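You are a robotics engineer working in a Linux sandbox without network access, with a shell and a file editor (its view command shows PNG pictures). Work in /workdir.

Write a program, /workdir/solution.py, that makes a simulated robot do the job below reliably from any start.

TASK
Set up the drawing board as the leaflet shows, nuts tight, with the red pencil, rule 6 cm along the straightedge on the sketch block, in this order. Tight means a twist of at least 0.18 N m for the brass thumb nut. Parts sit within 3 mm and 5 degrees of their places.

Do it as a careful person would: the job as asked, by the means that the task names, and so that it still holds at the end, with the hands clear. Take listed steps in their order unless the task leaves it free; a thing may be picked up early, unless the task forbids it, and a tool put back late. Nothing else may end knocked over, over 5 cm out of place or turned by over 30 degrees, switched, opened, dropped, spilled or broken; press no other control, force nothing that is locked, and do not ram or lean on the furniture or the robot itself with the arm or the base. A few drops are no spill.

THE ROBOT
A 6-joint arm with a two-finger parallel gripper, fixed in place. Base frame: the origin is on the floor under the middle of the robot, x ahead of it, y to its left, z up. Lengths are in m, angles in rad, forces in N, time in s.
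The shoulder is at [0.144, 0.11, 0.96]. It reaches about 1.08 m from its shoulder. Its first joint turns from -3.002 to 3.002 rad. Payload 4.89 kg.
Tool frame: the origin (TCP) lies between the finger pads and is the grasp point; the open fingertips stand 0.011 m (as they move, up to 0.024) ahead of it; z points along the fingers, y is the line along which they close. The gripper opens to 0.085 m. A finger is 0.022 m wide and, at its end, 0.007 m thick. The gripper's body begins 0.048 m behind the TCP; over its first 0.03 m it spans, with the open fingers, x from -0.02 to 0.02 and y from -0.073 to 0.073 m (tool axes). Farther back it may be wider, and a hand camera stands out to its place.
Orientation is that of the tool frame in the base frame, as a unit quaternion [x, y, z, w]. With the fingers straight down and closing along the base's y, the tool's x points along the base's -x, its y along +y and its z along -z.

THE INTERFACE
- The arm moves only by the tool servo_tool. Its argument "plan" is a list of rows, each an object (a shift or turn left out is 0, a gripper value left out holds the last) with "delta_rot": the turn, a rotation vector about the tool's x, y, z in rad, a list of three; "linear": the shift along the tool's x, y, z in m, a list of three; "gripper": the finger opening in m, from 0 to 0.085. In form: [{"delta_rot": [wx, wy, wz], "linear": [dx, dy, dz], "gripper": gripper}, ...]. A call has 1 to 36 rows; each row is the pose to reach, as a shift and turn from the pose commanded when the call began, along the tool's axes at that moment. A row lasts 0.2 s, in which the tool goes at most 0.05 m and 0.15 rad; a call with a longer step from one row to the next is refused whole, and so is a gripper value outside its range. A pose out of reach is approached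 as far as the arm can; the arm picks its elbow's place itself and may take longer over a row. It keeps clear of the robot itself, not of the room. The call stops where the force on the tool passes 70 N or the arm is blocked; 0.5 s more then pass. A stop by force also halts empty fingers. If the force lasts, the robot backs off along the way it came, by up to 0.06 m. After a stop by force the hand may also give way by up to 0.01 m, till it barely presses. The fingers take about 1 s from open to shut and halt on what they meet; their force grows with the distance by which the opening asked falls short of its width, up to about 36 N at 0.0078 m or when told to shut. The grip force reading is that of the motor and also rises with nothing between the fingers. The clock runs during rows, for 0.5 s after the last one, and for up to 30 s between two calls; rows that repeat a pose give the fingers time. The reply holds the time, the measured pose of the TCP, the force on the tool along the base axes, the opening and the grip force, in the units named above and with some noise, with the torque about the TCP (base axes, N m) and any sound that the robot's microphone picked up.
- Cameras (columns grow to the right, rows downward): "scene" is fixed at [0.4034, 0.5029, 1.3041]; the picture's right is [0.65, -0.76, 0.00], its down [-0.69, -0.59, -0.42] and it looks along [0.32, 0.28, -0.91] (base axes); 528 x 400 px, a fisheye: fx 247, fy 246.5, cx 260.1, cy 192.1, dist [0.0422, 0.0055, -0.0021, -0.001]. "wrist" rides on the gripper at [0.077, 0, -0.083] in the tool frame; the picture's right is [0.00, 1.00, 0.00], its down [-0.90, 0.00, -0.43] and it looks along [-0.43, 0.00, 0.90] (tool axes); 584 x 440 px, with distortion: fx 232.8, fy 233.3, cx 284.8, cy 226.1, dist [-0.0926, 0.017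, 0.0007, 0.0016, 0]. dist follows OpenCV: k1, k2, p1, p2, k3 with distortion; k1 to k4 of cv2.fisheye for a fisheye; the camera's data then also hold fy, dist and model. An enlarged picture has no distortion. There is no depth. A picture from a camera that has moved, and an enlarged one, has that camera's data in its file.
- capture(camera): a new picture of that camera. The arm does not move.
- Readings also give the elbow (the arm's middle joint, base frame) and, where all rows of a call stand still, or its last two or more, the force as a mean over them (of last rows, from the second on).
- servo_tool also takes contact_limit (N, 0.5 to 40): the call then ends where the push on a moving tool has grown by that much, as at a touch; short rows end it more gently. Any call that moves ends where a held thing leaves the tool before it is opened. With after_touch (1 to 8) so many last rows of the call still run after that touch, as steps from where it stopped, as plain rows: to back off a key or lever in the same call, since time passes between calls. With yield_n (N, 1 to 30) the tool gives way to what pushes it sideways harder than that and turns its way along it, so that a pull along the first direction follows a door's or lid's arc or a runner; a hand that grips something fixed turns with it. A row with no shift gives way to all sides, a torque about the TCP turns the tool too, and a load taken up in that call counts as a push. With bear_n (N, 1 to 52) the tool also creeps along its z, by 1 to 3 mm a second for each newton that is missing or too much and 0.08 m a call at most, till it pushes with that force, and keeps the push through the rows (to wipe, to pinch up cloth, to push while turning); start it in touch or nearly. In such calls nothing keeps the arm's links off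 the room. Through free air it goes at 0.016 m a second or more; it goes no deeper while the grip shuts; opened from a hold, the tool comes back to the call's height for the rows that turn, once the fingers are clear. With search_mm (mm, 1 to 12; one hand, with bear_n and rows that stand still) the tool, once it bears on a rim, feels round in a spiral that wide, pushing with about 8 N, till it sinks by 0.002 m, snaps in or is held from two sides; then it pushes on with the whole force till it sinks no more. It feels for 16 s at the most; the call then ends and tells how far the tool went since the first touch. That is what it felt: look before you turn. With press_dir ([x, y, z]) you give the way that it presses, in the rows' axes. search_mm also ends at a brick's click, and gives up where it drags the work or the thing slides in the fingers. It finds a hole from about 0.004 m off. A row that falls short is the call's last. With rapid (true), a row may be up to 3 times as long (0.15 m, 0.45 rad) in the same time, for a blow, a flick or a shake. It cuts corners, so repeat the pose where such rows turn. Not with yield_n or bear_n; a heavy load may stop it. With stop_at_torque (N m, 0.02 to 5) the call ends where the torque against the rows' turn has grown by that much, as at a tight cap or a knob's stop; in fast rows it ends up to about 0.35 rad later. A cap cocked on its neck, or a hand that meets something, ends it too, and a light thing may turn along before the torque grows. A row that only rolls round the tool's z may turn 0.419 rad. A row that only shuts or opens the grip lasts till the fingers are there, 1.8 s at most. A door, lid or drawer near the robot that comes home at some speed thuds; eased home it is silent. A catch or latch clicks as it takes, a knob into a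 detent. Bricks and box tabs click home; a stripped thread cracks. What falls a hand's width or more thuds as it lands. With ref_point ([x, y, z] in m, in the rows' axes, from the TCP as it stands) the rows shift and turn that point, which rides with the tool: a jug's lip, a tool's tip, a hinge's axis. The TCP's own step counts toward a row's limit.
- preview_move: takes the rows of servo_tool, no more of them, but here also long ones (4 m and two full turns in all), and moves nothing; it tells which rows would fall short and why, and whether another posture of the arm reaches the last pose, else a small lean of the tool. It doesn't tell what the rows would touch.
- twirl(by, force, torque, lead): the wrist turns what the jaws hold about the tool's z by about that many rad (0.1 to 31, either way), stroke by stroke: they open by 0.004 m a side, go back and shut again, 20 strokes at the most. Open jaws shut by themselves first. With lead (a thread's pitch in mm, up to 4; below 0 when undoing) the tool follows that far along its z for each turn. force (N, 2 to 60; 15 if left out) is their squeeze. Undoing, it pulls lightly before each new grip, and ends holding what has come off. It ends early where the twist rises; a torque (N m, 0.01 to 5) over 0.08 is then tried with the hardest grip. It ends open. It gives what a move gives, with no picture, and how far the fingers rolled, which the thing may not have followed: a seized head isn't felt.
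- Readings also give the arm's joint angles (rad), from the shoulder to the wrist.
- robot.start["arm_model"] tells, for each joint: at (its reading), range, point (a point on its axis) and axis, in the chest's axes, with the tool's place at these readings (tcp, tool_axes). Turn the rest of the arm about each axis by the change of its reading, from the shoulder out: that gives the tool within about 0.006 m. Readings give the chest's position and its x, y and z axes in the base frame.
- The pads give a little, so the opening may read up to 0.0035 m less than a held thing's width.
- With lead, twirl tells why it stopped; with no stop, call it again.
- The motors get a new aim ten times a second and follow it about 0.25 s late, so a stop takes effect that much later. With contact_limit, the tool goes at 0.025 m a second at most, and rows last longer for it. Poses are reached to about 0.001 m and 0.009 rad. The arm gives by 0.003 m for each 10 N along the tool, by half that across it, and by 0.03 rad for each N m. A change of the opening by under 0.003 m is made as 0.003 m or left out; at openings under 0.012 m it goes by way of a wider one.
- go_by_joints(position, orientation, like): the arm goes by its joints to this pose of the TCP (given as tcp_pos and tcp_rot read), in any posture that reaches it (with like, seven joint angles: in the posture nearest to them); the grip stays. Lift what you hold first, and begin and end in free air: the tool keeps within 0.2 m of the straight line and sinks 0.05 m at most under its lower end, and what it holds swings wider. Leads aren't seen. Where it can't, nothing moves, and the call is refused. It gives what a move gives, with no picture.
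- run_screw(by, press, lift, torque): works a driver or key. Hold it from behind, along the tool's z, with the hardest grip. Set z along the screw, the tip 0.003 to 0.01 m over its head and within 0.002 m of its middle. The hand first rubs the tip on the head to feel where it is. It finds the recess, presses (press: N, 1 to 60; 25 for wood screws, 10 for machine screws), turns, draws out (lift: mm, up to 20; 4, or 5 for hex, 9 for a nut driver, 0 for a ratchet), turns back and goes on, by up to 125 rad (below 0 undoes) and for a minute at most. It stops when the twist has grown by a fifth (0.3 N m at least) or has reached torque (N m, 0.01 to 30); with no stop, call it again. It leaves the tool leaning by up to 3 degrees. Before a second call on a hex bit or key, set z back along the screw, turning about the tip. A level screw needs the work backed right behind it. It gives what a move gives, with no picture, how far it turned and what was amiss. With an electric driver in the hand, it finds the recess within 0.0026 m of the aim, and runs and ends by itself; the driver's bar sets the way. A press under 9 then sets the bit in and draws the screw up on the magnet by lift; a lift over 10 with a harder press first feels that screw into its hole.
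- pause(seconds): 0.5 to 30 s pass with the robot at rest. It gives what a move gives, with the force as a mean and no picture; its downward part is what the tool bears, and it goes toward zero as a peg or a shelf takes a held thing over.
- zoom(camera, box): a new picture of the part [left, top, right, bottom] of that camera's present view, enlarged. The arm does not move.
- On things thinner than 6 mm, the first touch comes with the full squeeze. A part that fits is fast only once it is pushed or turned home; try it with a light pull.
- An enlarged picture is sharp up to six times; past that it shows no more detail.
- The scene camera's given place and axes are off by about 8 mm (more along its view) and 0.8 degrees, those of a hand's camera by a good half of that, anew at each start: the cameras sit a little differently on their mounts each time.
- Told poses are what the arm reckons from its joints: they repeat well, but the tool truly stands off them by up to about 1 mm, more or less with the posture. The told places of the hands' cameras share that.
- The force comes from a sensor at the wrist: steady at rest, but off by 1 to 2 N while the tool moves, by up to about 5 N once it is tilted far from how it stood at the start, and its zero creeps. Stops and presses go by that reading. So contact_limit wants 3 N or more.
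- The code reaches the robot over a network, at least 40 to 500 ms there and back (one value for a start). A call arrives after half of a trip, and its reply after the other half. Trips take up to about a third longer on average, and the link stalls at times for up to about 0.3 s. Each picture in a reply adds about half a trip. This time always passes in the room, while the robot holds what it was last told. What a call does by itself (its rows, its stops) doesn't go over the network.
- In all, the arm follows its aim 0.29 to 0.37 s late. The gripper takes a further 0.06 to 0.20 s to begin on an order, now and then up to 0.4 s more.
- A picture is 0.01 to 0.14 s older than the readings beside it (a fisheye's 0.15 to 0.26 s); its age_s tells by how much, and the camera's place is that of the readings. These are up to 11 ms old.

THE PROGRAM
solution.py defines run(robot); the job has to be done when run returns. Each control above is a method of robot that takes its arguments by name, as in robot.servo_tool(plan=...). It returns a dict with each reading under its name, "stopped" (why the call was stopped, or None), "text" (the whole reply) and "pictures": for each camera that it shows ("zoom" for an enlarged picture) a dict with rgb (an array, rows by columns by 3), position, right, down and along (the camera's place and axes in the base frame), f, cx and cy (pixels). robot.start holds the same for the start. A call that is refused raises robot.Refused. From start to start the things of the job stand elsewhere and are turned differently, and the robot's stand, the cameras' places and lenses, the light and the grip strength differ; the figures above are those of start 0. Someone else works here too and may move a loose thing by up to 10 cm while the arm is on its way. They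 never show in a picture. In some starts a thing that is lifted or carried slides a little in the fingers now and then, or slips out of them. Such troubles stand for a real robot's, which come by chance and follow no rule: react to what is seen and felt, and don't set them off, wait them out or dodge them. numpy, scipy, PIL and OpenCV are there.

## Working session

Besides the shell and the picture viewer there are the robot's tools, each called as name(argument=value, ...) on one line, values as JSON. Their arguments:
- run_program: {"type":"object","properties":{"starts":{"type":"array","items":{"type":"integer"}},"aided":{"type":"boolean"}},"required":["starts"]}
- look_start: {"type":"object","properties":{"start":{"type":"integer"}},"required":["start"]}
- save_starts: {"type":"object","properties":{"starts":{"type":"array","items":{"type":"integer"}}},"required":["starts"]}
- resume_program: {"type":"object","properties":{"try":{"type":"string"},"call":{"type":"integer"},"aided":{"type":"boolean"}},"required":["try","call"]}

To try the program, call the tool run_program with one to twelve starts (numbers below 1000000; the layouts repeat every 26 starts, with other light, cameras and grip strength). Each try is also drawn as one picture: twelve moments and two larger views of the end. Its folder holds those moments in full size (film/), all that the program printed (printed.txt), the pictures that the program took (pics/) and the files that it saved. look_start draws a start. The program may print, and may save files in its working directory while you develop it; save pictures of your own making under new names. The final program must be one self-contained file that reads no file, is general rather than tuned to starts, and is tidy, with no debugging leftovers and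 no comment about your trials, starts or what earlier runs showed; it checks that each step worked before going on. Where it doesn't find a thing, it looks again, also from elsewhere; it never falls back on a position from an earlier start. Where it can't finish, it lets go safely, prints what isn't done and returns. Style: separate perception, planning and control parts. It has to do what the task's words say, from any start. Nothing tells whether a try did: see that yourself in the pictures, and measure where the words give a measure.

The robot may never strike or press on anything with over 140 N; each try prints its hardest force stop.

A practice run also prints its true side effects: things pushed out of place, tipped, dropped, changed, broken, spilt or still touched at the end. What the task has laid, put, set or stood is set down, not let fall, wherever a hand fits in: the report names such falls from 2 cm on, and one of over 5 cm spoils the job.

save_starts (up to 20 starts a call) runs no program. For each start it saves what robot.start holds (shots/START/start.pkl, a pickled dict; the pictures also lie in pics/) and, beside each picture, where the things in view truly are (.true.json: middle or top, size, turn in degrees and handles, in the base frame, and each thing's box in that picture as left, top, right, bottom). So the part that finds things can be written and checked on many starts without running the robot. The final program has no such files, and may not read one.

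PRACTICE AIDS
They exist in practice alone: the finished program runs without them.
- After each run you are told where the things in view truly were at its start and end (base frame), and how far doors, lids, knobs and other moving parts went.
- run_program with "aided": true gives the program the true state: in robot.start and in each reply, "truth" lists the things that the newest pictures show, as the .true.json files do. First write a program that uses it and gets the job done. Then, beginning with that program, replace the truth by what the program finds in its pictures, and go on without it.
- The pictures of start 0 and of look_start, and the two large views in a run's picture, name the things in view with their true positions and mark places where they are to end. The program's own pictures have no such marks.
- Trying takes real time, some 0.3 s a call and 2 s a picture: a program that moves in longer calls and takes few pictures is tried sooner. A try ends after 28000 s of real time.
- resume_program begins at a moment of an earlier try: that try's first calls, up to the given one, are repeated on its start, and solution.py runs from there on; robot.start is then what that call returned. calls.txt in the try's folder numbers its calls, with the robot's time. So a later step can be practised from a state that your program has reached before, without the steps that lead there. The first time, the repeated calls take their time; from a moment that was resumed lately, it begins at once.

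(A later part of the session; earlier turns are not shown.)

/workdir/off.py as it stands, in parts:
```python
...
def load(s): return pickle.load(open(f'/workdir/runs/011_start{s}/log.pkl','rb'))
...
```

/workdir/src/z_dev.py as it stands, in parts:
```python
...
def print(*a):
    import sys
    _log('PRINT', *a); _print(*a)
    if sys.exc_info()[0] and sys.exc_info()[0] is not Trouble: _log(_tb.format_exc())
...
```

run_program(starts=[1,2,3,4,5,6,7,8,9,10,11,12])

```text
start 1: the program ran to its end; ended at 2236 s after 1015 calls; force stops 0; side effects: none; picture: runs/015_start1/film.png
truly, at the start (base frame, m): sketch block middle [0.686, 0.519, 0.747], turned -171.0 degrees; steel straightedge middle [0.872, 0.24, 0.757], turned -90.0 degrees; brass peg middle [0.706, -0.068, 0.752], turned 179.0 degrees; brass peg middle [0.895, -0.037, 0.761], turned 73.0 degrees; brass thumb nut middle [0.797, -0.035, 0.746], turned 30.0 degrees; brass thumb nut middle [0.767, 0.08, 0.746], turned 111.0 degrees; red pencil middle [0.828, 0.02, 0.815], turned -90.0 degrees
truly, at the end (base frame, m): sketch block middle [0.726, 0.241, 0.767], turned -90.0 degrees; steel straightedge middle [0.694, 0.241, 0.774], turned -89.0 degrees; brass peg middle [0.876, -0.031, 0.746], turned 70.0 degrees; brass thumb nut middle [0.8, 0.186, 0.782], turned -22.0 degrees; brass thumb nut middle [0.799, 0.296, 0.782], turned 64.0 degrees; red pencil middle [0.828, 0.018, 0.815], turned -90.0 degrees; drawing board leaflet middle [1.033, 0.282, 0.863], turned -89.0 degrees; ruling kit board middle [0.75, 0.27, 0.762], turned -90.0 degrees; beech drawing board middle [0.715, 0.241, 0.762], turned -90.0 degrees
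Mishap: the peg does not go home.
Mishap: the peg left the fingers.
Mishap: the hand does not get at the peg.
Mishap: the hand does not get at the peg.
Mishap: the hand does not get at the peg.
Mishap: the hand does not get at the peg.
Mishap: the hand does not get at the peg.
Mishap: the hand does not get at the peg.
Mishap: the hand does not get at the peg.
Mishap: the hand does not get at the peg.
Mishap: the hand does not get at the peg.
Mishap: the hand does not get at the peg.
Mishap: the hand does not get at the peg.
Stopped: it failed again and again. Not done: the second peg through its lug; the ruled line; the pencil back in its holder.

start 2: the program ran to its end; ended at 1161 s after 563 calls; force stops 0; side effects: none; picture: runs/015_start2/film.png
truly, at the start (base frame, m): sketch block middle [0.585, 0.623, 0.747], turned 12.0 degrees; steel straightedge middle [0.722, 0.34, 0.757], turned -90.0 degrees; brass peg middle [0.626, 0.146, 0.761], turned 66.0 degrees; brass peg middle [0.464, 0.127, 0.761], turned 39.0 degrees; brass thumb nut middle [0.725, 0.088, 0.746], turned 68.0 degrees; brass thumb nut middle [0.539, 0.172, 0.746], turned 119.0 degrees; red pencil middle [0.678, 0.12, 0.815], turned -90.0 degrees; beech drawing board middle [0.565, 0.34, 0.762], turned -90.0 degrees
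truly, at the end (base frame, m): sketch block middle [0.577, 0.341, 0.767], turned -90.0 degrees; steel straightedge middle [0.545, 0.341, 0.774], turned -90.0 degrees; brass peg middle [0.545, 0.238, 0.771], turned 53.0 degrees; brass thumb nut middle [0.649, 0.286, 0.782], turned -59.0 degrees; brass thumb nut middle [0.649, 0.396, 0.782], turned 120.0 degrees; red pencil middle [0.678, 0.122, 0.815], turned -90.0 degrees; beech drawing board middle [0.564, 0.341, 0.762], turned -90.0 degrees; ruling kit board middle [0.6, 0.37, 0.762], turned -90.0 degrees; drawing board leaflet middle [0.884, 0.351, 0.863], turned -90.0 degrees
The line measures 6.2 cm.
The board is set up and the line is ruled.

start 3: the program ran to its end; ended at 1190 s after 540 calls; force stops 0; side effects: none; picture: runs/015_start3/film.png
truly, at the start (base frame, m): sketch block middle [0.668, 0.62, 0.747], turned -59.0 degrees; steel straightedge middle [0.872, 0.34, 0.757], turned -90.0 degrees; red pencil middle [0.828, 0.12, 0.815], turned -90.0 degrees
truly, at the end (base frame, m): sketch block middle [0.727, 0.341, 0.767], turned -90.0 degrees; steel straightedge middle [0.696, 0.341, 0.774], turned -90.0 degrees; brass peg middle [0.696, 0.444, 0.772], turned 76.0 degrees; brass peg middle [0.695, 0.238, 0.771], turned -106.0 degrees; brass thumb nut middle [0.8, 0.395, 0.782], turned -104.0 degrees; brass thumb nut middle [0.8, 0.285, 0.782], turned 90.0 degrees; red pencil middle [0.828, 0.12, 0.815], turned -90.0 degrees; beech drawing board middle [0.715, 0.341, 0.762], turned -90.0 degrees; ruling kit board middle [0.75, 0.37, 0.762], turned -90.0 degrees; drawing board leaflet middle [1.032, 0.352, 0.863], turned -90.0 degrees
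The line measures 6.2 cm.
The board is set up and the line is ruled.

start 4: the program ran to its end; ended at 1262 s after 590 calls; force stops 0; side effects: none; picture: runs/015_start4/film.png
truly, at the start (base frame, m): sketch block middle [0.705, 0.594, 0.747], turned -99.0 degrees; steel straightedge middle [0.872, 0.29, 0.757], turned -90.0 degrees; brass peg middle [0.871, 0.105, 0.761], turned 21.0 degrees; brass peg middle [0.788, 0.015, 0.761], turned -147.0 degrees; brass thumb nut middle [0.621, -0.005, 0.746], turned -164.0 degrees; brass thumb nut middle [0.885, 0.019, 0.746], turned 179.0 degrees; red pencil middle [0.828, 0.07, 0.815], turned -90.0 degrees; beech drawing board middle [0.715, 0.29, 0.762], turned -90.0 degrees; ruling kit board middle [0.75, 0.32, 0.762], turned -90.0 degrees
truly, at the end (base frame, m): sketch block middle [0.726, 0.289, 0.767], turned -90.0 degrees; steel straightedge middle [0.695, 0.29, 0.774], turned -90.0 degrees; brass peg middle [0.695, 0.187, 0.771], turned -147.0 degrees; brass thumb nut middle [0.799, 0.235, 0.782], turned -161.0 degrees; brass thumb nut middle [0.799, 0.345, 0.782], turned 166.0 degrees; red pencil middle [0.828, 0.068, 0.815], turned -90.0 degrees; beech drawing board middle [0.714, 0.29, 0.762], turned -90.0 degrees; ruling kit board middle [0.75, 0.32, 0.762], turned -90.0 degrees; drawing board leaflet middle [1.027, 0.313, 0.863], turned -90.0 degrees
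The line measures 6.2 cm.
The board is set up and the line is ruled.

start 5: the program ran to its end; ended at 1175 s after 539 calls; force stops 0; side effects: none; picture: runs/015_start5/film.png
truly, at the start (base frame, m): sketch block middle [0.704, 0.471, 0.747], turned 87.0 degrees; steel straightedge middle [0.872, 0.24, 0.757], turned -90.0 degrees; brass peg middle [0.876, 0.073, 0.761], turned 41.0 degrees; brass peg middle [0.711, 0.087, 0.761], turned 95.0 degrees; brass thumb nut middle [0.666, -0.032, 0.746], turned 97.0 degrees; brass thumb nut middle [0.825, -0.038, 0.746], turned -139.0 degrees; red pencil middle [0.828, 0.02, 0.815], turned -90.0 degrees; beech drawing board middle [0.715, 0.24, 0.762], turned -90.0 degrees; ruling kit board middle [0.75, 0.27, 0.762], turned -90.0 degrees
truly, at the end (base frame, m): sketch block middle [0.728, 0.24, 0.767], turned -90.0 degrees; steel straightedge middle [0.696, 0.241, 0.774], turned -90.0 degrees; brass peg middle [0.695, 0.137, 0.771], turned 41.0 degrees; brass peg middle [0.696, 0.344, 0.771], turned 154.0 degrees; brass thumb nut middle [0.8, 0.185, 0.782], turned 84.0 degrees; brass thumb nut middle [0.8, 0.295, 0.782], turned 158.0 degrees; red pencil middle [0.832, 0.022, 0.815], turned -91.0 degrees; beech drawing board middle [0.715, 0.24, 0.762], turned -90.0 degrees; ruling kit board middle [0.75, 0.27, 0.762], turned -90.0 degrees; drawing board leaflet middle [1.028, 0.27, 0.863], turned -90.0 degrees
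The line measures 6.2 cm.
The board is set up and the line is ruled.

start 6: the program ran to its end; ended at 1177 s after 571 calls; force stops 0; side effects: none; picture: runs/015_start6/film.png
truly, at the start (base frame, m): sketch block middle [0.809, 0.461, 0.747], turned -101.0 degrees; steel straightedge middle [0.872, 0.19, 0.757], turned -90.0 degrees; brass peg middle [0.63, -0.001, 0.761], turned -142.0 degrees; brass peg middle [0.638, -0.108, 0.761], turned 36.0 degrees; brass thumb nut middle [0.786, -0.071, 0.746], turned -23.0 degrees; brass thumb nut middle [0.847, 0.038, 0.746], turned -100.0 degrees; red pencil middle [0.828, -0.03, 0.815], turned -90.0 degrees; beech drawing board middle [0.715, 0.19, 0.762], turned -90.0 degrees
truly, at the end (base frame, m): sketch block middle [0.727, 0.19, 0.767], turned -90.0 degrees; steel straightedge middle [0.696, 0.19, 0.774], turned -90.0 degrees; brass peg middle [0.695, 0.293, 0.771], turned -116.0 degrees; brass peg middle [0.695, 0.087, 0.771], turned 66.0 degrees; brass thumb nut middle [0.8, 0.135, 0.782], turned -47.0 degrees; brass thumb nut middle [0.8, 0.245, 0.782], turned -21.0 degrees; red pencil middle [0.831, -0.031, 0.815], turned -106.0 degrees; beech drawing board middle [0.715, 0.19, 0.762], turned -90.0 degrees; ruling kit board middle [0.75, 0.22, 0.762], turned -90.0 degrees; drawing board leaflet middle [1.033, 0.195, 0.863], turned -90.0 degrees
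Mishap: the red pencil is not where it was.
The line measures 0.0 cm.
The line measures 6.2 cm.
The board is set up and the line is ruled.

start 7: the program ran to its end; ended at 1087 s after 552 calls; force stops 0; side effects: none; picture: runs/015_start7/film.png
truly, at the start (base frame, m): sketch block middle [0.639, 0.593, 0.747], turned -101.0 degrees; steel straightedge middle [0.772, 0.29, 0.757], turned -90.0 degrees; brass peg middle [0.492, 0.05, 0.761], turned 5.0 degrees; brass peg middle [0.741, 0.036, 0.761], turned 72.0 degrees; brass thumb nut middle [0.742, -0.021, 0.739], turned 142.0 degrees; brass thumb nut middle [0.65, -0.019, 0.741], turned -106.0 degrees; red pencil middle [0.728, 0.07, 0.815], turned -90.0 degrees; beech drawing board middle [0.615, 0.29, 0.762], turned -90.0 degrees; ruling kit board middle [0.65, 0.32, 0.762], turned -90.0 degrees
truly, at the end (base frame, m): sketch block middle [0.625, 0.29, 0.767], turned -91.0 degrees; steel straightedge middle [0.594, 0.29, 0.774], turned -90.0 degrees; brass peg middle [0.593, 0.187, 0.771], turned 161.0 degrees; brass thumb nut middle [0.698, 0.234, 0.782], turned 154.0 degrees; brass thumb nut middle [0.699, 0.344, 0.782], turned -17.0 degrees; red pencil middle [0.732, 0.07, 0.815], turned -90.0 degrees; beech drawing board middle [0.614, 0.29, 0.762], turned -90.0 degrees; ruling kit board middle [0.65, 0.32, 0.762], turned -90.0 degrees; drawing board leaflet middle [0.929, 0.324, 0.863], turned -89.0 degrees
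The line measures 6.2 cm.
The board is set up and the line is ruled.

start 8: the program ran to its end; ended at 1388 s after 621 calls; force stops 0; side effects: none; picture: runs/015_start8/film.png
truly, at the start (base frame, m): sketch block middle [0.61, 0.487, 0.747], turned -109.0 degrees; steel straightedge middle [0.722, 0.24, 0.757], turned -90.0 degrees; brass peg middle [0.553, 0.07, 0.761], turned -38.0 degrees; brass peg middle [0.646, 0.04, 0.761], turned -82.0 degrees; brass thumb nut middle [0.49, 0.073, 0.746], turned -112.0 degrees; brass thumb nut middle [0.6, -0.057, 0.746], turned 85.0 degrees; red pencil middle [0.678, 0.02, 0.815], turned -90.0 degrees; beech drawing board middle [0.565, 0.24, 0.762], turned -90.0 degrees; ruling kit board middle [0.6, 0.27, 0.762], turned -90.0 degrees
truly, at the end (base frame, m): sketch block middle [0.578, 0.241, 0.767], turned -90.0 degrees; steel straightedge middle [0.546, 0.241, 0.774], turned -90.0 degrees; brass peg middle [0.545, 0.344, 0.771], turned -41.0 degrees; brass peg middle [0.546, 0.138, 0.771], turned -66.0 degrees; brass thumb nut middle [0.65, 0.296, 0.782], turned -109.0 degrees; brass thumb nut middle [0.65, 0.186, 0.782], turned 83.0 degrees; red pencil middle [0.679, 0.019, 0.815], turned -17.0 degrees; drawing board leaflet middle [0.883, 0.282, 0.863], turned -89.0 degrees
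Mishap: the peg left the fingers.
Mishap: the red pencil left the fingers.
The line measures 0.0 cm.
The line measures 6.2 cm.
The board is set up and the line is ruled.

start 9: the program ran to its end; ended at 996 s after 526 calls; force stops 0; side effects: none; picture: runs/015_start9/film.png
truly, at the start (base frame, m): sketch block middle [0.809, 0.619, 0.747], turned -90.0 degrees; steel straightedge middle [0.872, 0.34, 0.757], turned -90.0 degrees; brass peg middle [0.892, 0.05, 0.761], turned -93.0 degrees; brass peg middle [0.605, 0.124, 0.761], turned -33.0 degrees; brass thumb nut middle [0.687, 0.044, 0.746], turned 170.0 degrees; brass thumb nut middle [0.795, 0.058, 0.746], turned 113.0 degrees; red pencil middle [0.828, 0.12, 0.815], turned -90.0 degrees
truly, at the end (base frame, m): sketch block middle [0.727, 0.341, 0.767], turned -90.0 degrees; steel straightedge middle [0.696, 0.341, 0.774], turned -90.0 degrees; brass peg middle [0.696, 0.238, 0.771], turned -78.0 degrees; brass peg middle [0.695, 0.444, 0.771], turned -2.0 degrees; brass thumb nut middle [0.8, 0.286, 0.782], turned 170.0 degrees; brass thumb nut middle [0.8, 0.396, 0.782], turned 70.0 degrees; red pencil middle [0.828, 0.122, 0.815], turned -90.0 degrees; beech drawing board middle [0.715, 0.341, 0.762], turned -90.0 degrees; ruling kit board middle [0.75, 0.37, 0.762], turned -90.0 degrees; drawing board leaflet middle [1.028, 0.37, 0.863], turned -90.0 degrees
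The line measures 6.2 cm.
The board is set up and the line is ruled.

start 10: the program ran to its end; ended at 985 s after 548 calls; force stops 0; side effects: none; picture: runs/015_start10/film.png
truly, at the start (base frame, m): sketch block middle [0.715, 0.531, 0.747], turned 178.0 degrees; steel straightedge middle [0.872, 0.24, 0.757], turned -90.0 degrees; brass peg middle [0.778, -0.012, 0.761], turned -72.0 degrees; brass peg middle [0.619, -0.071, 0.752], turned 34.0 degrees; brass thumb nut middle [0.816, -0.074, 0.737], turned -74.0 degrees; brass thumb nut middle [0.887, 0.089, 0.746], turned -85.0 degrees; red pencil middle [0.828, 0.02, 0.815], turned -90.0 degrees
truly, at the end (base frame, m): sketch block middle [0.727, 0.24, 0.767], turned -90.0 degrees; steel straightedge middle [0.695, 0.241, 0.774], turned -90.0 degrees; brass peg middle [0.695, 0.343, 0.771], turned -42.0 degrees; brass peg middle [0.695, 0.137, 0.771], turned 49.0 degrees; brass thumb nut middle [0.8, 0.184, 0.782], turned 171.0 degrees; brass thumb nut middle [0.8, 0.294, 0.782], turned -66.0 degrees; red pencil middle [0.831, 0.022, 0.815], turned -91.0 degrees; beech drawing board middle [0.715, 0.24, 0.762], turned -90.0 degrees; ruling kit board middle [0.75, 0.27, 0.762], turned -90.0 degrees; drawing board leaflet middle [1.028, 0.27, 0.863], turned -90.0 degrees
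The line measures 6.2 cm.
The board is set up and the line is ruled.

start 11: the program ran to its end; ended at 990 s after 533 calls; force stops 0; side effects: none; picture: runs/015_start11/film.png
truly, at the start (base frame, m): sketch block middle [0.63, 0.495, 0.747], turned -90.0 degrees; steel straightedge middle [0.772, 0.24, 0.757], turned -90.0 degrees; brass peg middle [0.8, -0.044, 0.761], turned -61.0 degrees; brass peg middle [0.79, -0.004, 0.761], turned -69.0 degrees; brass thumb nut middle [0.583, -0.009, 0.746], turned 13.0 degrees; brass thumb nut middle [0.496, 0.025, 0.746], turned 171.0 degrees; red pencil middle [0.728, 0.02, 0.815], turned -90.0 degrees; beech drawing board middle [0.615, 0.24, 0.762], turned -90.0 degrees
truly, at the end (base frame, m): sketch block middle [0.627, 0.24, 0.767], turned -90.0 degrees; steel straightedge middle [0.596, 0.241, 0.774], turned -90.0 degrees; brass peg middle [0.596, 0.137, 0.771], turned -46.0 degrees; brass thumb nut middle [0.7, 0.185, 0.782], turned 162.0 degrees; red pencil middle [0.731, 0.022, 0.815], turned -91.0 degrees; drawing board leaflet middle [0.932, 0.269, 0.863], turned -89.0 degrees
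The line measures 6.2 cm.
The board is set up and the line is ruled.

start 12: the program ran to its end; ended at 1182 s after 618 calls; force stops 0; side effects: none; picture: runs/015_start12/film.png
truly, at the start (base frame, m): sketch block middle [0.568, 0.681, 0.747], turned -177.0 degrees; steel straightedge middle [0.772, 0.39, 0.757], turned -90.0 degrees; brass peg middle [0.599, 0.203, 0.761], turned 138.0 degrees; brass thumb nut middle [0.481, 0.188, 0.741], turned 112.0 degrees; brass thumb nut middle [0.69, 0.206, 0.746], turned 119.0 degrees; red pencil middle [0.728, 0.17, 0.815], turned -90.0 degrees
truly, at the end (base frame, m): sketch block middle [0.627, 0.39, 0.767], turned -90.0 degrees; steel straightedge middle [0.772, 0.39, 0.757], turned -90.0 degrees; brass thumb nut middle [0.7, 0.337, 0.782], turned 29.0 degrees; brass thumb nut middle [0.699, 0.446, 0.782], turned 152.0 degrees; red pencil middle [0.728, 0.169, 0.815], turned -90.0 degrees; ruling kit board middle [0.65, 0.42, 0.762], turned -90.0 degrees; beech drawing board middle [0.615, 0.391, 0.762], turned -90.0 degrees; drawing board leaflet middle [0.93, 0.486, 0.863], turned -90.0 degrees
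Mishap: a move fell short (out of reach).
While clearing up: there is no room for the thumb nut.
While clearing up: there is no room for the thumb nut.
Mishap: the thumb nut is not where it was.
Mishap: the hand does not get at the thumb nut.
Mishap: the hand does not get at the thumb nut.
Mishap: the hand does not get at the thumb nut.
Mishap: the hand does not get at the thumb nut.
Mishap: the hand does not get at the thumb nut.
Mishap: the hand does not get at the thumb nut.
Mishap: the hand does not get at the thumb nut.
Mishap: the hand does not get at the thumb nut.
Mishap: the hand does not get at the thumb nut.
Stopped: it failed again and again. Not done: the second thumb nut tight; the straightedge over the ringed holes; the first peg through its lug; the second peg through its lug; the ruled line; the pencil back in its holder.
```

```bash
cd /workdir; for d in runs/015*; do echo $d; grep -h "PRINT\|END" $d/dev.txt | cut -c1-160 | head -12; done
```

```text
runs/015_start1
[895 c401 p146] PRINT Mishap: the peg does not go home.
[1309 c651 p252] PRINT Mishap: the peg left the fingers.
[1382 c692 p275] PRINT Mishap: the hand does not get at the peg.
[1463 c724 p294] PRINT Mishap: the hand does not get at the peg.
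[1545 c756 p313] PRINT Mishap: the hand does not get at the peg.
[1627 c788 p332] PRINT Mishap: the hand does not get at the peg.
[1708 c820 p351] PRINT Mishap: the hand does not get at the peg.
[1790 c852 p370] PRINT Mishap: the hand does not get at the peg.
[1872 c884 p389] PRINT Mishap: the hand does not get at the peg.
[1953 c916 p408] PRINT Mishap: the hand does not get at the peg.
[2035 c948 p427] PRINT Mishap: the hand does not get at the peg.
[2117 c980 p446] PRINT Mishap: the hand does not get at the peg.
runs/015_start10
[974 c539 p221] PRINT The line measures 6.2 cm.
[985 c548 p227] PRINT The board is set up and the line is ruled.
[985 c548 p227] END real 1657
runs/015_start11
[979 c524 p217] PRINT The line measures 6.2 cm.
[990 c533 p223] PRINT The board is set up and the line is ruled.
[990 c533 p223] END real 1747
runs/015_start12
[453 c194 p73] PRINT Mishap: a move fell short (out of reach).
[456 c195 p73] PRINT While clearing up: there is no room for the thumb nut.
[458 c196 p73] PRINT While clearing up: there is no room for the thumb nut.
[489 c213 p79] PRINT Mishap: the thumb nut is not where it was.
[655 c311 p114] PRINT Mishap: the hand does not get at the thumb nut.
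[720 c349 p136] PRINT Mishap: the hand does not get at the thumb nut.
[785 c387 p158] PRINT Mishap: the hand does not get at the thumb nut.
[850 c425 p180] PRINT Mishap: the hand does not get at the thumb nut.
[914 c463 p202] PRINT Mishap: the hand does not get at the thumb nut.
[979 c501 p224] PRINT Mishap: the hand does not get at the thumb nut.
[1043 c539 p246] PRINT Mishap: the hand does not get at the thumb nut.
[1108 c577 p268] PRINT Mishap: the hand does not get at the thumb nut.
runs/015_start2
[1150 c554 p225] PRINT The line measures 6.2 cm.
[1161 c563 p231] PRINT The board is set up and the line is ruled.
[1161 c563 p231] END real 1954
runs/015_start3
[1174 c531 p219] PRINT The line measures 6.2 cm.
[1189 c540 p225] PRINT The board is set up and the line is ruled.
[1189 c540 p225] END real 1915
runs/015_start4
[1246 c581 p259] PRINT The line measures 6.2 cm.
[1261 c590 p265] PRINT The board is set up and the line is ruled.
[1261 c590 p265] END real 1926
runs/015_start5
[1163 c530 p221] PRINT The line measures 6.2 cm.
[1174 c539 p227] PRINT The board is set up and the line is ruled.
[1174 c539 p227] END real 1934
runs/015_start6
[1014 c479 p204] PRINT Mishap: the red pencil is not where it was.
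[1039 c498 p215] PRINT The line measures 0.0 cm.
[1162 c562 p239] PRINT The line measures 6.2 cm.
[1176 c571 p245] PRINT The board is set up and the line is ruled.
[1176 c571 p245] END real 1865
runs/015_start7
[1074 c543 p221] PRINT The line measures 6.2 cm.
[1086 c552 p227] PRINT The board is set up and the line is ruled.
[1086 c552 p227] END real 1787
runs/015_start8
[970 c346 p131] PRINT Mishap: the peg left the fingers.
[1238 c528 p225] PRINT Mishap: the red pencil left the fingers.
[1261 c547 p236] PRINT The line measures 0.0 cm.
[1376 c612 p260] PRINT The line measures 6.2 cm.
[1388 c621 p266] PRINT The board is set up and the line is ruled.
[1388 c621 p266] END real 2379
runs/015_start9
[983 c517 p217] PRINT The line measures 6.2 cm.
[995 c526 p223] PRINT The board is set up and the line is ruled.
[995 c526 p223] END real 1619
```

```bash
cd /workdir; cat > lg.sh <<'E'
#!/bin/bash
# lg.sh try from to  (by sim time)
awk -v a=$2 -v b=$3 '{t=substr($1,2)+0} (t>=a && t<=b)' runs/$1/dev.txt | grep -v "roll =\|pause \|servo_tool stopped" | cut -c1-${4:-200}
E
chmod +x lg.sh; ./lg.sh 015_start1 700 1390
```

```text
[716 c293 p110] track_board = True [0.6946 0.2411 0.7595] yaw 0.49 s0.63
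[716 c293 p110] examine = straightedge [ 0.3 -0.1  5. ] lean 0.0 yaw -179.6 s0.74
[716 c293 p110] fit_part = True
[716 c293 p110] push_in_peg > 
[716 c293 p110] fit_part > 
[732 c305 p119] track_board = True [0.6946 0.2411 0.7595] yaw 0.45 s0.65
[732 c305 p119] examine = straightedge [ 0.3 -0.2  5. ] lean 0.0 yaw -179.6 s0.74
[732 c305 p119] fit_part = True
[732 c305 p119] fit_part > 
[749 c313 p123] survey = red pencil [ 133.5 -220.3  -17. ] lean 1.9 yaw 0.5; peg [ 200.5 -280.1  -21.8] lean 2.2 yaw 1.6; peg [  10.9 -308.3  -30.1] lean 2.7 yaw -0.7
[763 c322 p129] examine = peg [   9.2 -309.5  -29. ] lean 0.0 yaw -1.5 s0.79
[763 c322 p129] take > slope 0>0 open 0.029 yaw -15>15 grasp [ 0.      0.     53.1647]
[776 c327 p130] touch = False [ 0.706  -0.069   0.7833]
[780 c329 p130] take = peg [   9.1 -309.8  -29. ] lean 0.0 yaw -0.4 s0.86 w 0.0147 load [-0.2186 -0.     52.841 ]
[790 c332 p131] regard s0.72 shift [ 0.1137 -0.4504  0.3137] turn [-0.   0.1 -0. ]
[790 c333 p132] track_board = True [0.6945 0.2417 0.7595] yaw 0.34 s0.7
[798 c336 p132] touch = False peg [ -0.7 102.1   8. ] lean 0.2 yaw 30.3
[804 c339 p132] touch = True peg [  0.1 102.2  -1.3] lean 0.2 yaw 30.3
[804 c340 p133] regard s0.55 shift [ 0.1351 -0.2037 -0.0926] turn [-0.   0.1  0. ]
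[810 c343 p133] touch = True peg [  1.4 104.5  -0.5] lean 0.6 yaw 29.7
[810 c344 p134] regard s0.56 shift [ 0.1213 -0.0537 -0.182 ] turn [-0.   0.1  0. ]
[816 c347 p134] touch = True peg [ -0.6 104.4  -0.5] lean 0.3 yaw 29.7
[816 c348 p135] regard s0.54 shift [ 0.0916 -0.0099 -0.3849] turn [-0.   0.1  0. ]
[822 c351 p135] touch = True peg [ -0.6 102.2  -0.2] lean 0.2 yaw 30.3
[822 c352 p136] regard s0.56 shift [0.1179 0.1799 0.2892] turn [-0.   0.1  0. ]
[831 c357 p136] touch = True peg [ -0.1 101.9  -1.2] lean 0.1 yaw 30.3
[831 c358 p137] regard s0.54 shift [0.0954 0.1128 0.2559] turn [-0.   0.1  0. ]
[840 c363 p137] touch = True peg [  0.5 101.7  -2.1] lean 0.2 yaw 29.7
[840 c364 p138] regard s0.54 shift [-0.0229 -0.1599 -0.6149] turn [-0.   0.1  0. ]
[848 c369 p138] touch = True peg [  1.1 105.7   0.3] lean 0.3 yaw 29.7
[848 c370 p139] regard s0.56 shift [0.1227 0.01   0.5105] turn [-0.   0.1  0. ]
[854 c373 p139] touch = True peg [ -0.7 105.   -0.3] lean 0.2 yaw 30.3
[854 c374 p140] regard s0.54 shift [0.0249 0.2102 0.1739] turn [-0.  0.  0.]
[860 c377 p140] touch = True peg [ -2.5 103.7  -0.5] lean 0.1 yaw 30.3
[860 c378 p141] regard s0.53 shift [ 0.0242 -0.225  -0.3067] turn [-0.   0.1  0. ]
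[866 c381 p141] touch = True peg [ -1.7 102.5  -0.1] lean 0.4 yaw 29.7
[866 c382 p142] regard s0.54 shift [0.0749 0.1705 0.3465] turn [-0.  0.  0.]
[872 c385 p142] touch = True peg [ -0.6 100.9  -2.3] lean 0.3 yaw 29.7
[872 c386 p143] regard s0.55 shift [-0.0507 -0.0902 -0.8311] turn [-0.  0.  0.]
[881 c391 p143] touch = True peg [  0.3 100.9  -1.1] lean 0.1 yaw 30.3
[881 c392 p144] regard s0.52 shift [ 0.0262 -0.0862  0.3371] turn [-0.  0.  0.]
[887 c395 p144] touch = True peg [  2.4 102.4  -0.1] lean 0.1 yaw 30.3
[887 c396 p145] regard s0.57 shift [0.075  0.0142 0.2316] turn [-0.   0.1  0. ]
[893 c399 p145] touch = True peg [  2.1 103.3  -0.2] lean 0.4 yaw 29.8
[893 c400 p146] regard s0.52 shift [ 0.0714 -0.1351  0.1697] turn [-0.   0.1  0. ]
[895 c401 p146] PRINT Mishap: the peg does not go home.
[895 c401 p146] recover > 
[897 c402 p146] touch = False peg [  2.4 103.3  33. ] lean 0.3 yaw 29.8
[902 c404 p147] regard s0.83 shift [-0.3352  0.1986  0.2998] turn [-0.  -0.4  0. ]
[908 c407 p147] touch = True peg [ -4.  238.3 -20.8] lean 0.4 yaw 44.5
[912 c409 p147] touch = False [0.6891 0.4804 0.8219]
[918 c412 p147] touch = False [0.6887 0.4803 0.892 ]
[920 c413 p147] push_in_peg > 
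[920 c413 p147] fit_part > 
[935 c426 p156] track_board = True [0.6945 0.2409 0.7594] yaw 0.44 s0.62
[935 c426 p156] examine = straightedge [1.3 1.1 5. ] lean 0.0 yaw 179.7 s0.71
[952 c434 p160] survey = straightedge [1.3 1.1 5. ] lean 0.0 yaw 179.7
[967 c446 p169] track_board = True [0.6945 0.241  0.7594] yaw 0.41 s0.62
[967 c446 p169] examine = straightedge [1.3 1.2 5. ] lean 0.0 yaw 179.8 s0.72
[983 c458 p178] track_board = True [0.6944 0.241  0.7594] yaw 0.46 s0.62
[983 c458 p178] examine = straightedge [1.3 1.2 5. ] lean 0.0 yaw 179.7 s0.72
[983 c458 p178] take > slope 0>0 open 0.028 yaw 90>90 grasp [ 0.      0.     30.1802]
[1002 c465 p179] touch = False [0.6967 0.2417 0.795 ]
[1005 c467 p179] take = straightedge [2.1 1.3 5. ] lean 0.0 yaw 179.6 s0.76 w 0.014 load [-0.7013 -0.     30.7614]
[1007 c469 p180] regard s0.73 shift [-0.1228 -0.4787 -1.2308] turn [ 0.   0.6 -0. ]
[1007 c470 p181] track_board = True [0.6952 0.2408 0.7594] yaw 0.53 s0.82
[1014 c473 p181] touch = True straightedge [0.2 0.3 6. ] lean 0.4 yaw -179.8
[1018 c475 p181] touch = False [0.695  0.2394 0.8254]
[1019 c476 p181] fit_part = False
[1019 c476 p181] fit_part > 
[1038 c489 p190] track_board = True [0.6946 0.241  0.7594] yaw 0.44 s0.62
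[1038 c489 p190] examine = straightedge [0.3 0.  5. ] lean 0.0 yaw -179.5 s0.71
[1038 c489 p190] fit_part = True
[1038 c489 p190] fit_part > 
[1057 c497 p194] survey = red pencil [ 133.5 -220.2  -17. ] lean 1.9 yaw 0.5; peg [ 200.5 -280.   -21.8] lean 2.2 yaw 1.6; peg [ -3.6 239.  -20.8] lean 0.4 yaw 44.4
[1071 c506 p200] examine = peg [ -3.5 239.7 -20. ] lean 0.0 yaw 45.8 s0.79
[1071 c506 p200] take > slope 0>0 open 0.029 yaw 30>15 grasp [ 0.      0.     53.1647]
[1084 c511 p201] touch = False [0.6896 0.4804 0.7921]
[1087 c513 p201] take = peg [ -3.1 239.5 -20. ] lean 0.0 yaw -0.4 s0.77 w 0.0147 load [ 0.2408 -0.     52.8657]
[1091 c515 p202] regard s0.78 shift [ 0.2761 -0.2729  0.8003] turn [-0.   0.1  0. ]
[1091 c516 p203] track_board = True [0.6945 0.2418 0.7594] yaw 0.35 s0.73
[1099 c519 p203] touch = True peg [ -0.5 102.6  12.9] lean 0.2 yaw -14.8
[1099 c520 p204] regard s0.69 shift [ 0.1522 -0.3052 -0.9205] turn [-0.   0.2  0. ]
[1108 c525 p204] touch = True peg [  1.  103.7  15.2] lean 0.3 yaw -14.8
[1108 c526 p205] regard s0.68 shift [ 0.2064 -0.056   0.6905] turn [-0.   0.1  0. ]
[1114 c529 p205] touch = True peg [ -1.3 104.4  14.7] lean 0.4 yaw -14.9
[1114 c530 p206] regard s0.7 shift [-0.0265  0.1699 -0.1432] turn [-0.  -0.1  0. ]
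[1122 c535 p206] touch = True peg [ -1.1 102.8  13.6] lean 0.3 yaw -14.8
[1122 c536 p207] regard s0.68 shift [ 0.1664 -0.0867 -0.0518] turn [-0.   0.1  0. ]
[1132 c541 p207] touch = False peg [ -2.3 101.9   8.4] lean 0.4 yaw -14.8
[1137 c543 p207] touch = True peg [ -0.1 103.6  -0.2] lean 0.4 yaw -15.0
[1137 c544 p208] regard s0.53 shift [ 0.0678 -0.302  -0.0909] turn [0.  0.1 0. ]
[1146 c549 p208] touch = True peg [  0.9 103.    0.1] lean 0.4 yaw -15.3
[1146 c550 p209] regard s0.54 shift [-0.0075  0.1548 -0.1378] turn [-0.  0.  0.]
[1154 c555 p209] touch = True peg [ -0.  104.2   0.4] lean 0.3 yaw -15.0
[1154 c556 p210] regard s0.55 shift [0.0281 0.2808 0.3305] turn [-0.  0.  0.]
[1160 c559 p210] touch = True peg [ -1.  102.4  -0.9] lean 0.3 yaw -15.0
[1160 c560 p211] regard s0.55 shift [ 0.0288  0.0852 -0.1763] turn [-0.   0.1  0. ]
[1168 c564 p211] touch = True peg [ -0.5 102.   -1.2] lean 0.2 yaw -15.0
[1168 c565 p212] regard s0.57 shift [ 0.0414 -0.1234 -0.1568] turn [-0.   0.1  0. ]
[1175 c569 p212] touch = True peg [  0.6 101.7  -1.1] lean 0.3 yaw -15.0
[1175 c570 p213] regard s0.52 shift [ 0.0292 -0.1765 -0.1121] turn [-0.  0.  0.]
[1181 c573 p213] touch = True peg [  1.3 105.    0.1] lean 0.3 yaw -15.0
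[1181 c574 p214] regard s0.56 shift [0.0379 0.207  0.3639] turn [-0.  0.  0.]
[1187 c577 p214] touch = True peg [ -0.9 105.3  -0.3] lean 0.3 yaw -15.0
[1187 c578 p215] regard s0.54 shift [ 0.0103 -0.0705 -0.2049] turn [-0.  0.  0.]
[1193 c581 p215] touch = True peg [ -2.3 104.   -0.1] lean 0.3 yaw -15.0
[1193 c582 p216] regard s0.54 shift [ 0.0805 -0.1741  0.0242] turn [-0.   0.1  0. ]
[1198 c585 p216] touch = True peg [ -1.7 102.6   0.1] lean 0.2 yaw -15.3
[1198 c586 p217] regard s0.54 shift [-0.0301  0.117  -0.0496] turn [-0.  0.  0.]
[1206 c589 p217] touch = True peg [ -0.5 100.7 -10. ] lean 0.2 yaw -14.7
[1210 c591 p217] touch = False [0.6925 0.3426 0.8323]
[1212 c592 p217] fit_part = False
[1212 c592 p217] push_in_peg = False
[1212 c592 p217] push_in_peg > 
[1228 c605 p226] track_board = True [0.6946 0.2411 0.7594] yaw 0.41 s0.65
[1228 c605 p226] examine = straightedge [ 0.3 -0.7  5. ] lean 0.0 yaw -179.4 s0.71
[1228 c605 p226] fit_part > 
[1243 c614 p232] track_board = True [0.6949 0.2414 0.7594] yaw 0.32 s0.67
[1243 c614 p232] examine = peg [ -0.3 104.8 -10.3] lean 3.7 yaw -16.5 s0.63
[1243 c614 p232] fit_part = True
[1243 c614 p232] push_in_peg = True
[1243 c614 p232] push_in_peg > 
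[1259 c626 p241] track_board = True [0.6945 0.2411 0.7594] yaw 0.36 s0.64
[1259 c626 p241] examine = straightedge [ 0.3 -0.6  5. ] lean 0.0 yaw -179.4 s0.72
[1259 c626 p241] fit_part > 
[1276 c634 p245] survey = red pencil [ 133.9 -220.1  -17. ] lean 1.9 yaw 0.6; peg [ 201.  -279.8  -21.8] lean 2.2 yaw 1.7
[1288 c643 p251] examine = peg [ 198.7 -279.4  -20. ] lean 0.0 yaw 3.6 s0.80
[1288 c643 p251] take > slope 0>0 open 0.029 yaw -0>0 grasp [ 0.      0.     53.1647]
[1301 c648 p252] touch = False [ 0.8946 -0.0369  0.7934]
[1304 c650 p252] take = peg [ 198.8 -279.7  -20. ] lean 0.0 yaw -0.4 s0.84 w 0.0147 load [-0.4411  0.     53.9887]
[1309 c651 p252] PRINT Mishap: the peg left the fingers.
[1309 c651 p252] recover > 
[1313 c653 p252] touch = False [ 0.8947 -0.0377  0.9408]
[1314 c654 p252] push_in_peg > 
[1331 c667 p261] track_board = True [0.6947 0.2409 0.7594] yaw 0.35 s0.64
[1331 c667 p261] examine = straightedge [ 0.3 -0.5  5. ] lean 0.0 yaw -179.4 s0.72
[1331 c667 p261] fit_part > 
[1365 c683 p269] survey = red pencil [ 133.7 -219.9  -17. ] lean 1.9 yaw 0.6; peg [ 200.8 -281.4  -24.4] lean 74.2 yaw 30.9
[1382 c692 p275] examine = peg [ 200.5 -280.6  -15.3] lean 86.3 yaw 61.0 s0.79
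[1382 c692 p275] PRINT Mishap: the hand does not get at the peg.
[1382 c692 p275] recover > 
```

```bash
cd /workdir; ./lg.sh 015_start12 330 660; echo; ./lg.sh 015_start6 960 1020; echo;  ./lg.sh 015_start8 940 1010; ./lg.sh 015_start8 1220 1300
```

```text
[375 c154 p54]    twirl the twist at the wrist rose to the torque asked for [0.6994, 0.4457, 0.8061] F [0.25, -0.48, 0.1] M [0.08, 0.01, -0.01] w 0.0385 {'fingers rolled': 6.126}
[392 c166 p60] track_board = True [0.5943 0.3907 0.7605] yaw -0.01 s0.7
[392 c166 p60] examine = thumb nut [105.6  54.9  16.1] lean 0.0 yaw 59.1 s0.57
[392 c166 p60] screw_on = True
[392 c166 p60] screw_on > 
[392 c166 p60] fit_part > 
[410 c174 p64] survey = red pencil [ 136.7 -223.   -16.5] lean 2.1 yaw 3.9; peg [   4.8 -187.2  -21.2] lean 1.3 yaw -0.1; peg [ -54.9 -299.9  -21.1] lean 2.4 yaw 1.0; thumb nut [-110.1 -201.4  -24.7] 
[424 c183 p70] examine = thumb nut [-109.7 -202.5  -24.6] lean 38.4 yaw -5.2 s0.53
[424 c183 p70] take > slope 28>10 open 0.040 yaw 0>15 grasp [-3.2475  0.     27.4177]
[439 c188 p71] touch = False [0.4714 0.1882 0.7596]
[442 c190 p71] take = thumb nut [-108.7 -202.6  -24.5] lean 38.4 yaw -179.6 s0.68 w 0.0259 load [-1.4305  0.     27.5451]
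[449 c192 p72] regard s0.59 shift [-17.5158  -0.0219   2.456 ] turn [ -0.  -70.2   0. ]
[449 c193 p73] track_board = True [0.5947 0.3908 0.7605] yaw -0.19 s0.84
[453 c194 p73] PRINT Mishap: a move fell short (out of reach).
[453 c194 p73] recover > 
[456 c195 p73] touch = False thumb nut [110.  -54.6  54.4] lean 38.6 yaw -165.3
[456 c195 p73] PRINT While clearing up: there is no room for the thumb nut.
[458 c196 p73] touch = False thumb nut [107.3 -55.5  75.4] lean 38.7 yaw -165.3
[458 c196 p73] PRINT While clearing up: there is no room for the thumb nut.
[464 c197 p73] touch = True thumb nut [107.4 -55.3  15.3] lean 39.0 yaw -165.2
[467 c199 p73] touch = False [0.7168 0.3386 0.8234]
[473 c202 p73] touch = False [0.7152 0.3287 0.8661]
[475 c203 p73] screw_on > 
[475 c203 p73] fit_part > 
[489 c213 p79] track_board = True [0.5946 0.3909 0.7605] yaw -0.02 s0.69
[489 c213 p79] PRINT Mishap: the thumb nut is not where it was.
[489 c213 p79] recover > 
[496 c215 p79] touch = False [0.6883 0.4988 0.973 ]
[497 c216 p79] screw_on > 
[497 c216 p79] fit_part > 
[511 c224 p83] survey = red pencil [ 136.4 -223.1  -16.5] lean 2.1 yaw 3.9; peg [   4.5 -187.4  -21.2] lean 1.3 yaw -0.1; thumb nut [ 56.5 -51.8   2.9] lean 8.3 yaw -2.1; peg [ -55.2 -300.1  -21.1] le
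[524 c233 p89] track_board = True [0.595  0.3909 0.7605] yaw -0.03 s0.65
[524 c233 p89] examine = thumb nut [ 57.  -53.7   1. ] lean 0.0 yaw -4.0 s0.50
[524 c233 p89] take > slope 0>0 open 0.040 yaw 15>15 grasp [ 0.      0.     30.7018]
[539 c238 p90] touch = False [0.6516 0.3367 0.7922]
[543 c240 p90] take = thumb nut [ 56.8 -54.1   1. ] lean 0.0 yaw 0.0 s0.82 w 0.0252 load [-0.1108 -0.     30.739 ]
[545 c242 p91] regard s0.69 shift [-0.0162 -0.1478  0.3113] turn [ 0.   0.2 -0. ]
[545 c243 p92] track_board = True [0.5946 0.3907 0.7604] yaw -0.16 s0.88
[553 c246 p92] touch = False thumb nut [105.  -54.7  16.1] lean 0.2 yaw 0.1
[558 c249 p92] touch = False thumb nut [105.3 -54.5  16.4] lean 0.2 yaw 0.1
[562 c252 p92] touch = False thumb nut [104.5 -54.3  17.5] lean 0.2 yaw -0.0
[570 c257 p92] touch = False thumb nut [104.4 -55.   17.4] lean 0.5 yaw 0.1
[577 c262 p92] touch = False thumb nut [103.8 -55.6  17. ] lean 0.3 yaw 0.2
[584 c267 p92] touch = False thumb nut [104.8 -55.8  17.1] lean 0.3 yaw 0.2
[591 c272 p92] touch = True thumb nut [106.  -53.5  18. ] lean 0.5 yaw 0.1
[595 c274 p92] touch = False [0.7003 0.3399 0.8402]
[597 c275 p92] fit_part = False
[597 c275 p92] screw_on = False
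[597 c275 p92] screw_on > 
[597 c275 p92] fit_part > 
[611 c285 p98] track_board = True [0.5948 0.3916 0.7604] yaw 0.08 s0.69
[611 c285 p98] examine = thumb nut [105.5 -54.9  29.9] lean 178.7 yaw 11.9 s0.64
[628 c293 p102] survey = red pencil [ 135.8 -224.1  -16.4] lean 2.1 yaw 3.8; peg [   4.  -188.1  -21.2] lean 1.3 yaw -0.2; thumb nut [105.5 -54.9  29.9] lean 178.7 yaw 11.9; peg [ -55.9 -300.7  -21.1]
[641 c302 p108] track_board = True [0.5949 0.3915 0.7604] yaw 0.20 s0.68
[641 c302 p108] examine = thumb nut [105.4 -55.1  30.2] lean 178.4 yaw 12.8 s0.64
[655 c311 p114] track_board = True [0.5949 0.3915 0.7604] yaw 0.26 s0.7
[655 c311 p114] examine = thumb nut [105.3 -55.1  30.1] lean 178.7 yaw 12.9 s0.66
[655 c311 p114] PRINT Mishap: the hand does not get at the thumb nut.
[655 c311 p114] recover > 

[965 c447 p184] track_board = True [0.695  0.1885 0.7594] yaw -0.25 s0.68
[965 c447 p184] examine = peg [   0.2 -103.2  -10. ] lean 0.0 yaw 29.7 s0.74
[965 c447 p184] fit_part = True
[965 c447 p184] push_in_peg = True
[965 c447 p184] rule_line > 
[979 c459 p193] track_board = True [0.6948 0.1886 0.7594] yaw -0.28 s0.67
[979 c459 p193] examine = straightedge [0.3 0.2 4.8] lean 0.0 yaw -179.9 s0.74
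[994 c467 p197] survey = red pencil [ 136.4 -220.4  -16.4] lean 1.7 yaw 0.8
[1007 c476 p203] examine = red pencil [ 136.1 -219.5  -15.8] lean 1.9 yaw 0.5 s0.69
[1007 c476 p203] take > slope 2>0 open 0.025 yaw -15>-15 grasp [  0.    0.  107.2]
[1014 c479 p204] PRINT Mishap: the red pencil is not where it was.
[1014 c479 p204] recover > 
[1019 c481 p204] touch = False [ 0.8239 -0.0345  0.9413]
[1020 c482 p204] rule_line > 

[945 c330 p124] survey = red pencil [ 134.7 -221.8  -16.4] lean 1.2 yaw -2.3; peg [ 102.4 -200.5  -20.5] lean 1.7 yaw -2.8; peg [   7.6 -169.1  -19.5] lean 2.3 yaw -0.4
[956 c339 p130] examine = peg [   8.1 -170.4  -20. ] lean 0.0 yaw -1.2 s0.85
[956 c339 p130] take > slope 0>0 open 0.029 yaw -15>15 grasp [ 0.      0.     53.1647]
[967 c344 p131] touch = False [0.5539 0.0713 0.793 ]
[970 c346 p131] PRINT Mishap: the peg left the fingers.
[970 c346 p131] recover > 
[975 c348 p131] touch = False [0.5534 0.0715 0.8629]
[976 c349 p131] push_in_peg > 
[976 c349 p131] fit_part > 
[990 c362 p140] track_board = True [0.5457 0.2414 0.7598] yaw -0.05 s0.72
[990 c362 p140] examine = straightedge [ 0.2 -0.3  5. ] lean 0.0 yaw 179.8 s0.76
[990 c362 p140] fit_part = True
[990 c362 p140] fit_part > 
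[1005 c370 p144] survey = red pencil [ 134.8 -221.7  -16.4] lean 1.2 yaw -2.3; peg [ 102.4 -200.3  -20.5] lean 1.7 yaw -2.8; peg [  10.1 -168.3  -20.6] lean 2.3 yaw 1.8
[1224 c521 p224] examine = red pencil [ 134.7 -219.4  -15.7] lean 2.5 yaw 5.4 s0.50
[1224 c521 p224] take > slope 3>0 open 0.025 yaw -15>-15 grasp [  0.    0.  107.2]
[1234 c526 p225] touch = False [0.6775 0.0186 0.8516]
[1238 c528 p225] PRINT Mishap: the red pencil left the fingers.
[1238 c528 p225] recover > 
[1242 c530 p225] touch = False [0.676  0.0173 0.961 ]
[1243 c531 p225] rule_line > 
[1257 c544 p234] track_board = True [0.5455 0.2416 0.7597] yaw 0.02 s0.67
[1257 c544 p234] examine = straightedge [ 0.  -0.3  4.8] lean 0.0 yaw 179.7 s0.75
[1261 c547 p236] PRINT The line measures 0.0 cm.
[1274 c555 p240] survey = red pencil [ 137.3 -219.3  -16.5] lean 4.7 yaw 0.4
[1285 c564 p246] examine = red pencil [ 138.7 -220.6  -15.7] lean 4.8 yaw -16.0 s0.50
[1285 c564 p246] take > slope 5>0 open 0.025 yaw 5>-0 grasp [  0.    0.  107.2]
[1294 c569 p247] touch = False [0.6747 0.0209 0.851 ]
[1298 c571 p247] take = red pencil [ 138.2 -220.6  -15.7] lean 4.8 yaw -175.0 s0.5 w 0.0108 load [ -0.288   -0.     107.3561]
```

```bash
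cd /workdir; python3 vw.py 015_start12 raw 66 68 70 71 72 85 87 89 91; grep -o '"name": "brass thumb nut[^}]*' shots/12/pics/000_wrist.true.json shots/12/pics/000_scene.true.json | head; python3 -c "
import json
for t in json.load(open('/workdir/shots/12/pics/000_scene.true.json')): print(t) if 'nut' in str(t) else None" | cut -c1-300
```

```text
shots/12/pics/000_wrist.true.json:"name": "brass thumb nut", "centre": [0.481, 0.188, 0.741], "size": [0.026, 0.026, 0.015], "yaw": 112.0, "tilt": 41, "foot_top_z": [0.724, 0.758]
shots/12/pics/000_wrist.true.json:"name": "brass thumb nut", "centre": [0.69, 0.206, 0.746], "size": [0.026, 0.026, 0.015], "yaw": 119.0, "tilt": 0, "foot_top_z": [0.739, 0.754], "box": [192, 380, 204, 391]
shots/12/pics/000_scene.true.json:"name": "brass thumb nut", "centre": [0.481, 0.188, 0.741], "size": [0.026, 0.026, 0.015], "yaw": 112.0, "tilt": 41, "foot_top_z": [0.724, 0.758], "box": [161, 273, 168, 281]
shots/12/pics/000_scene.true.json:"name": "brass thumb nut", "centre": [0.69, 0.206, 0.746], "size": [0.026, 0.026, 0.015], "yaw": 119.0, "tilt": 0, "foot_top_z": [0.739, 0.754]
```

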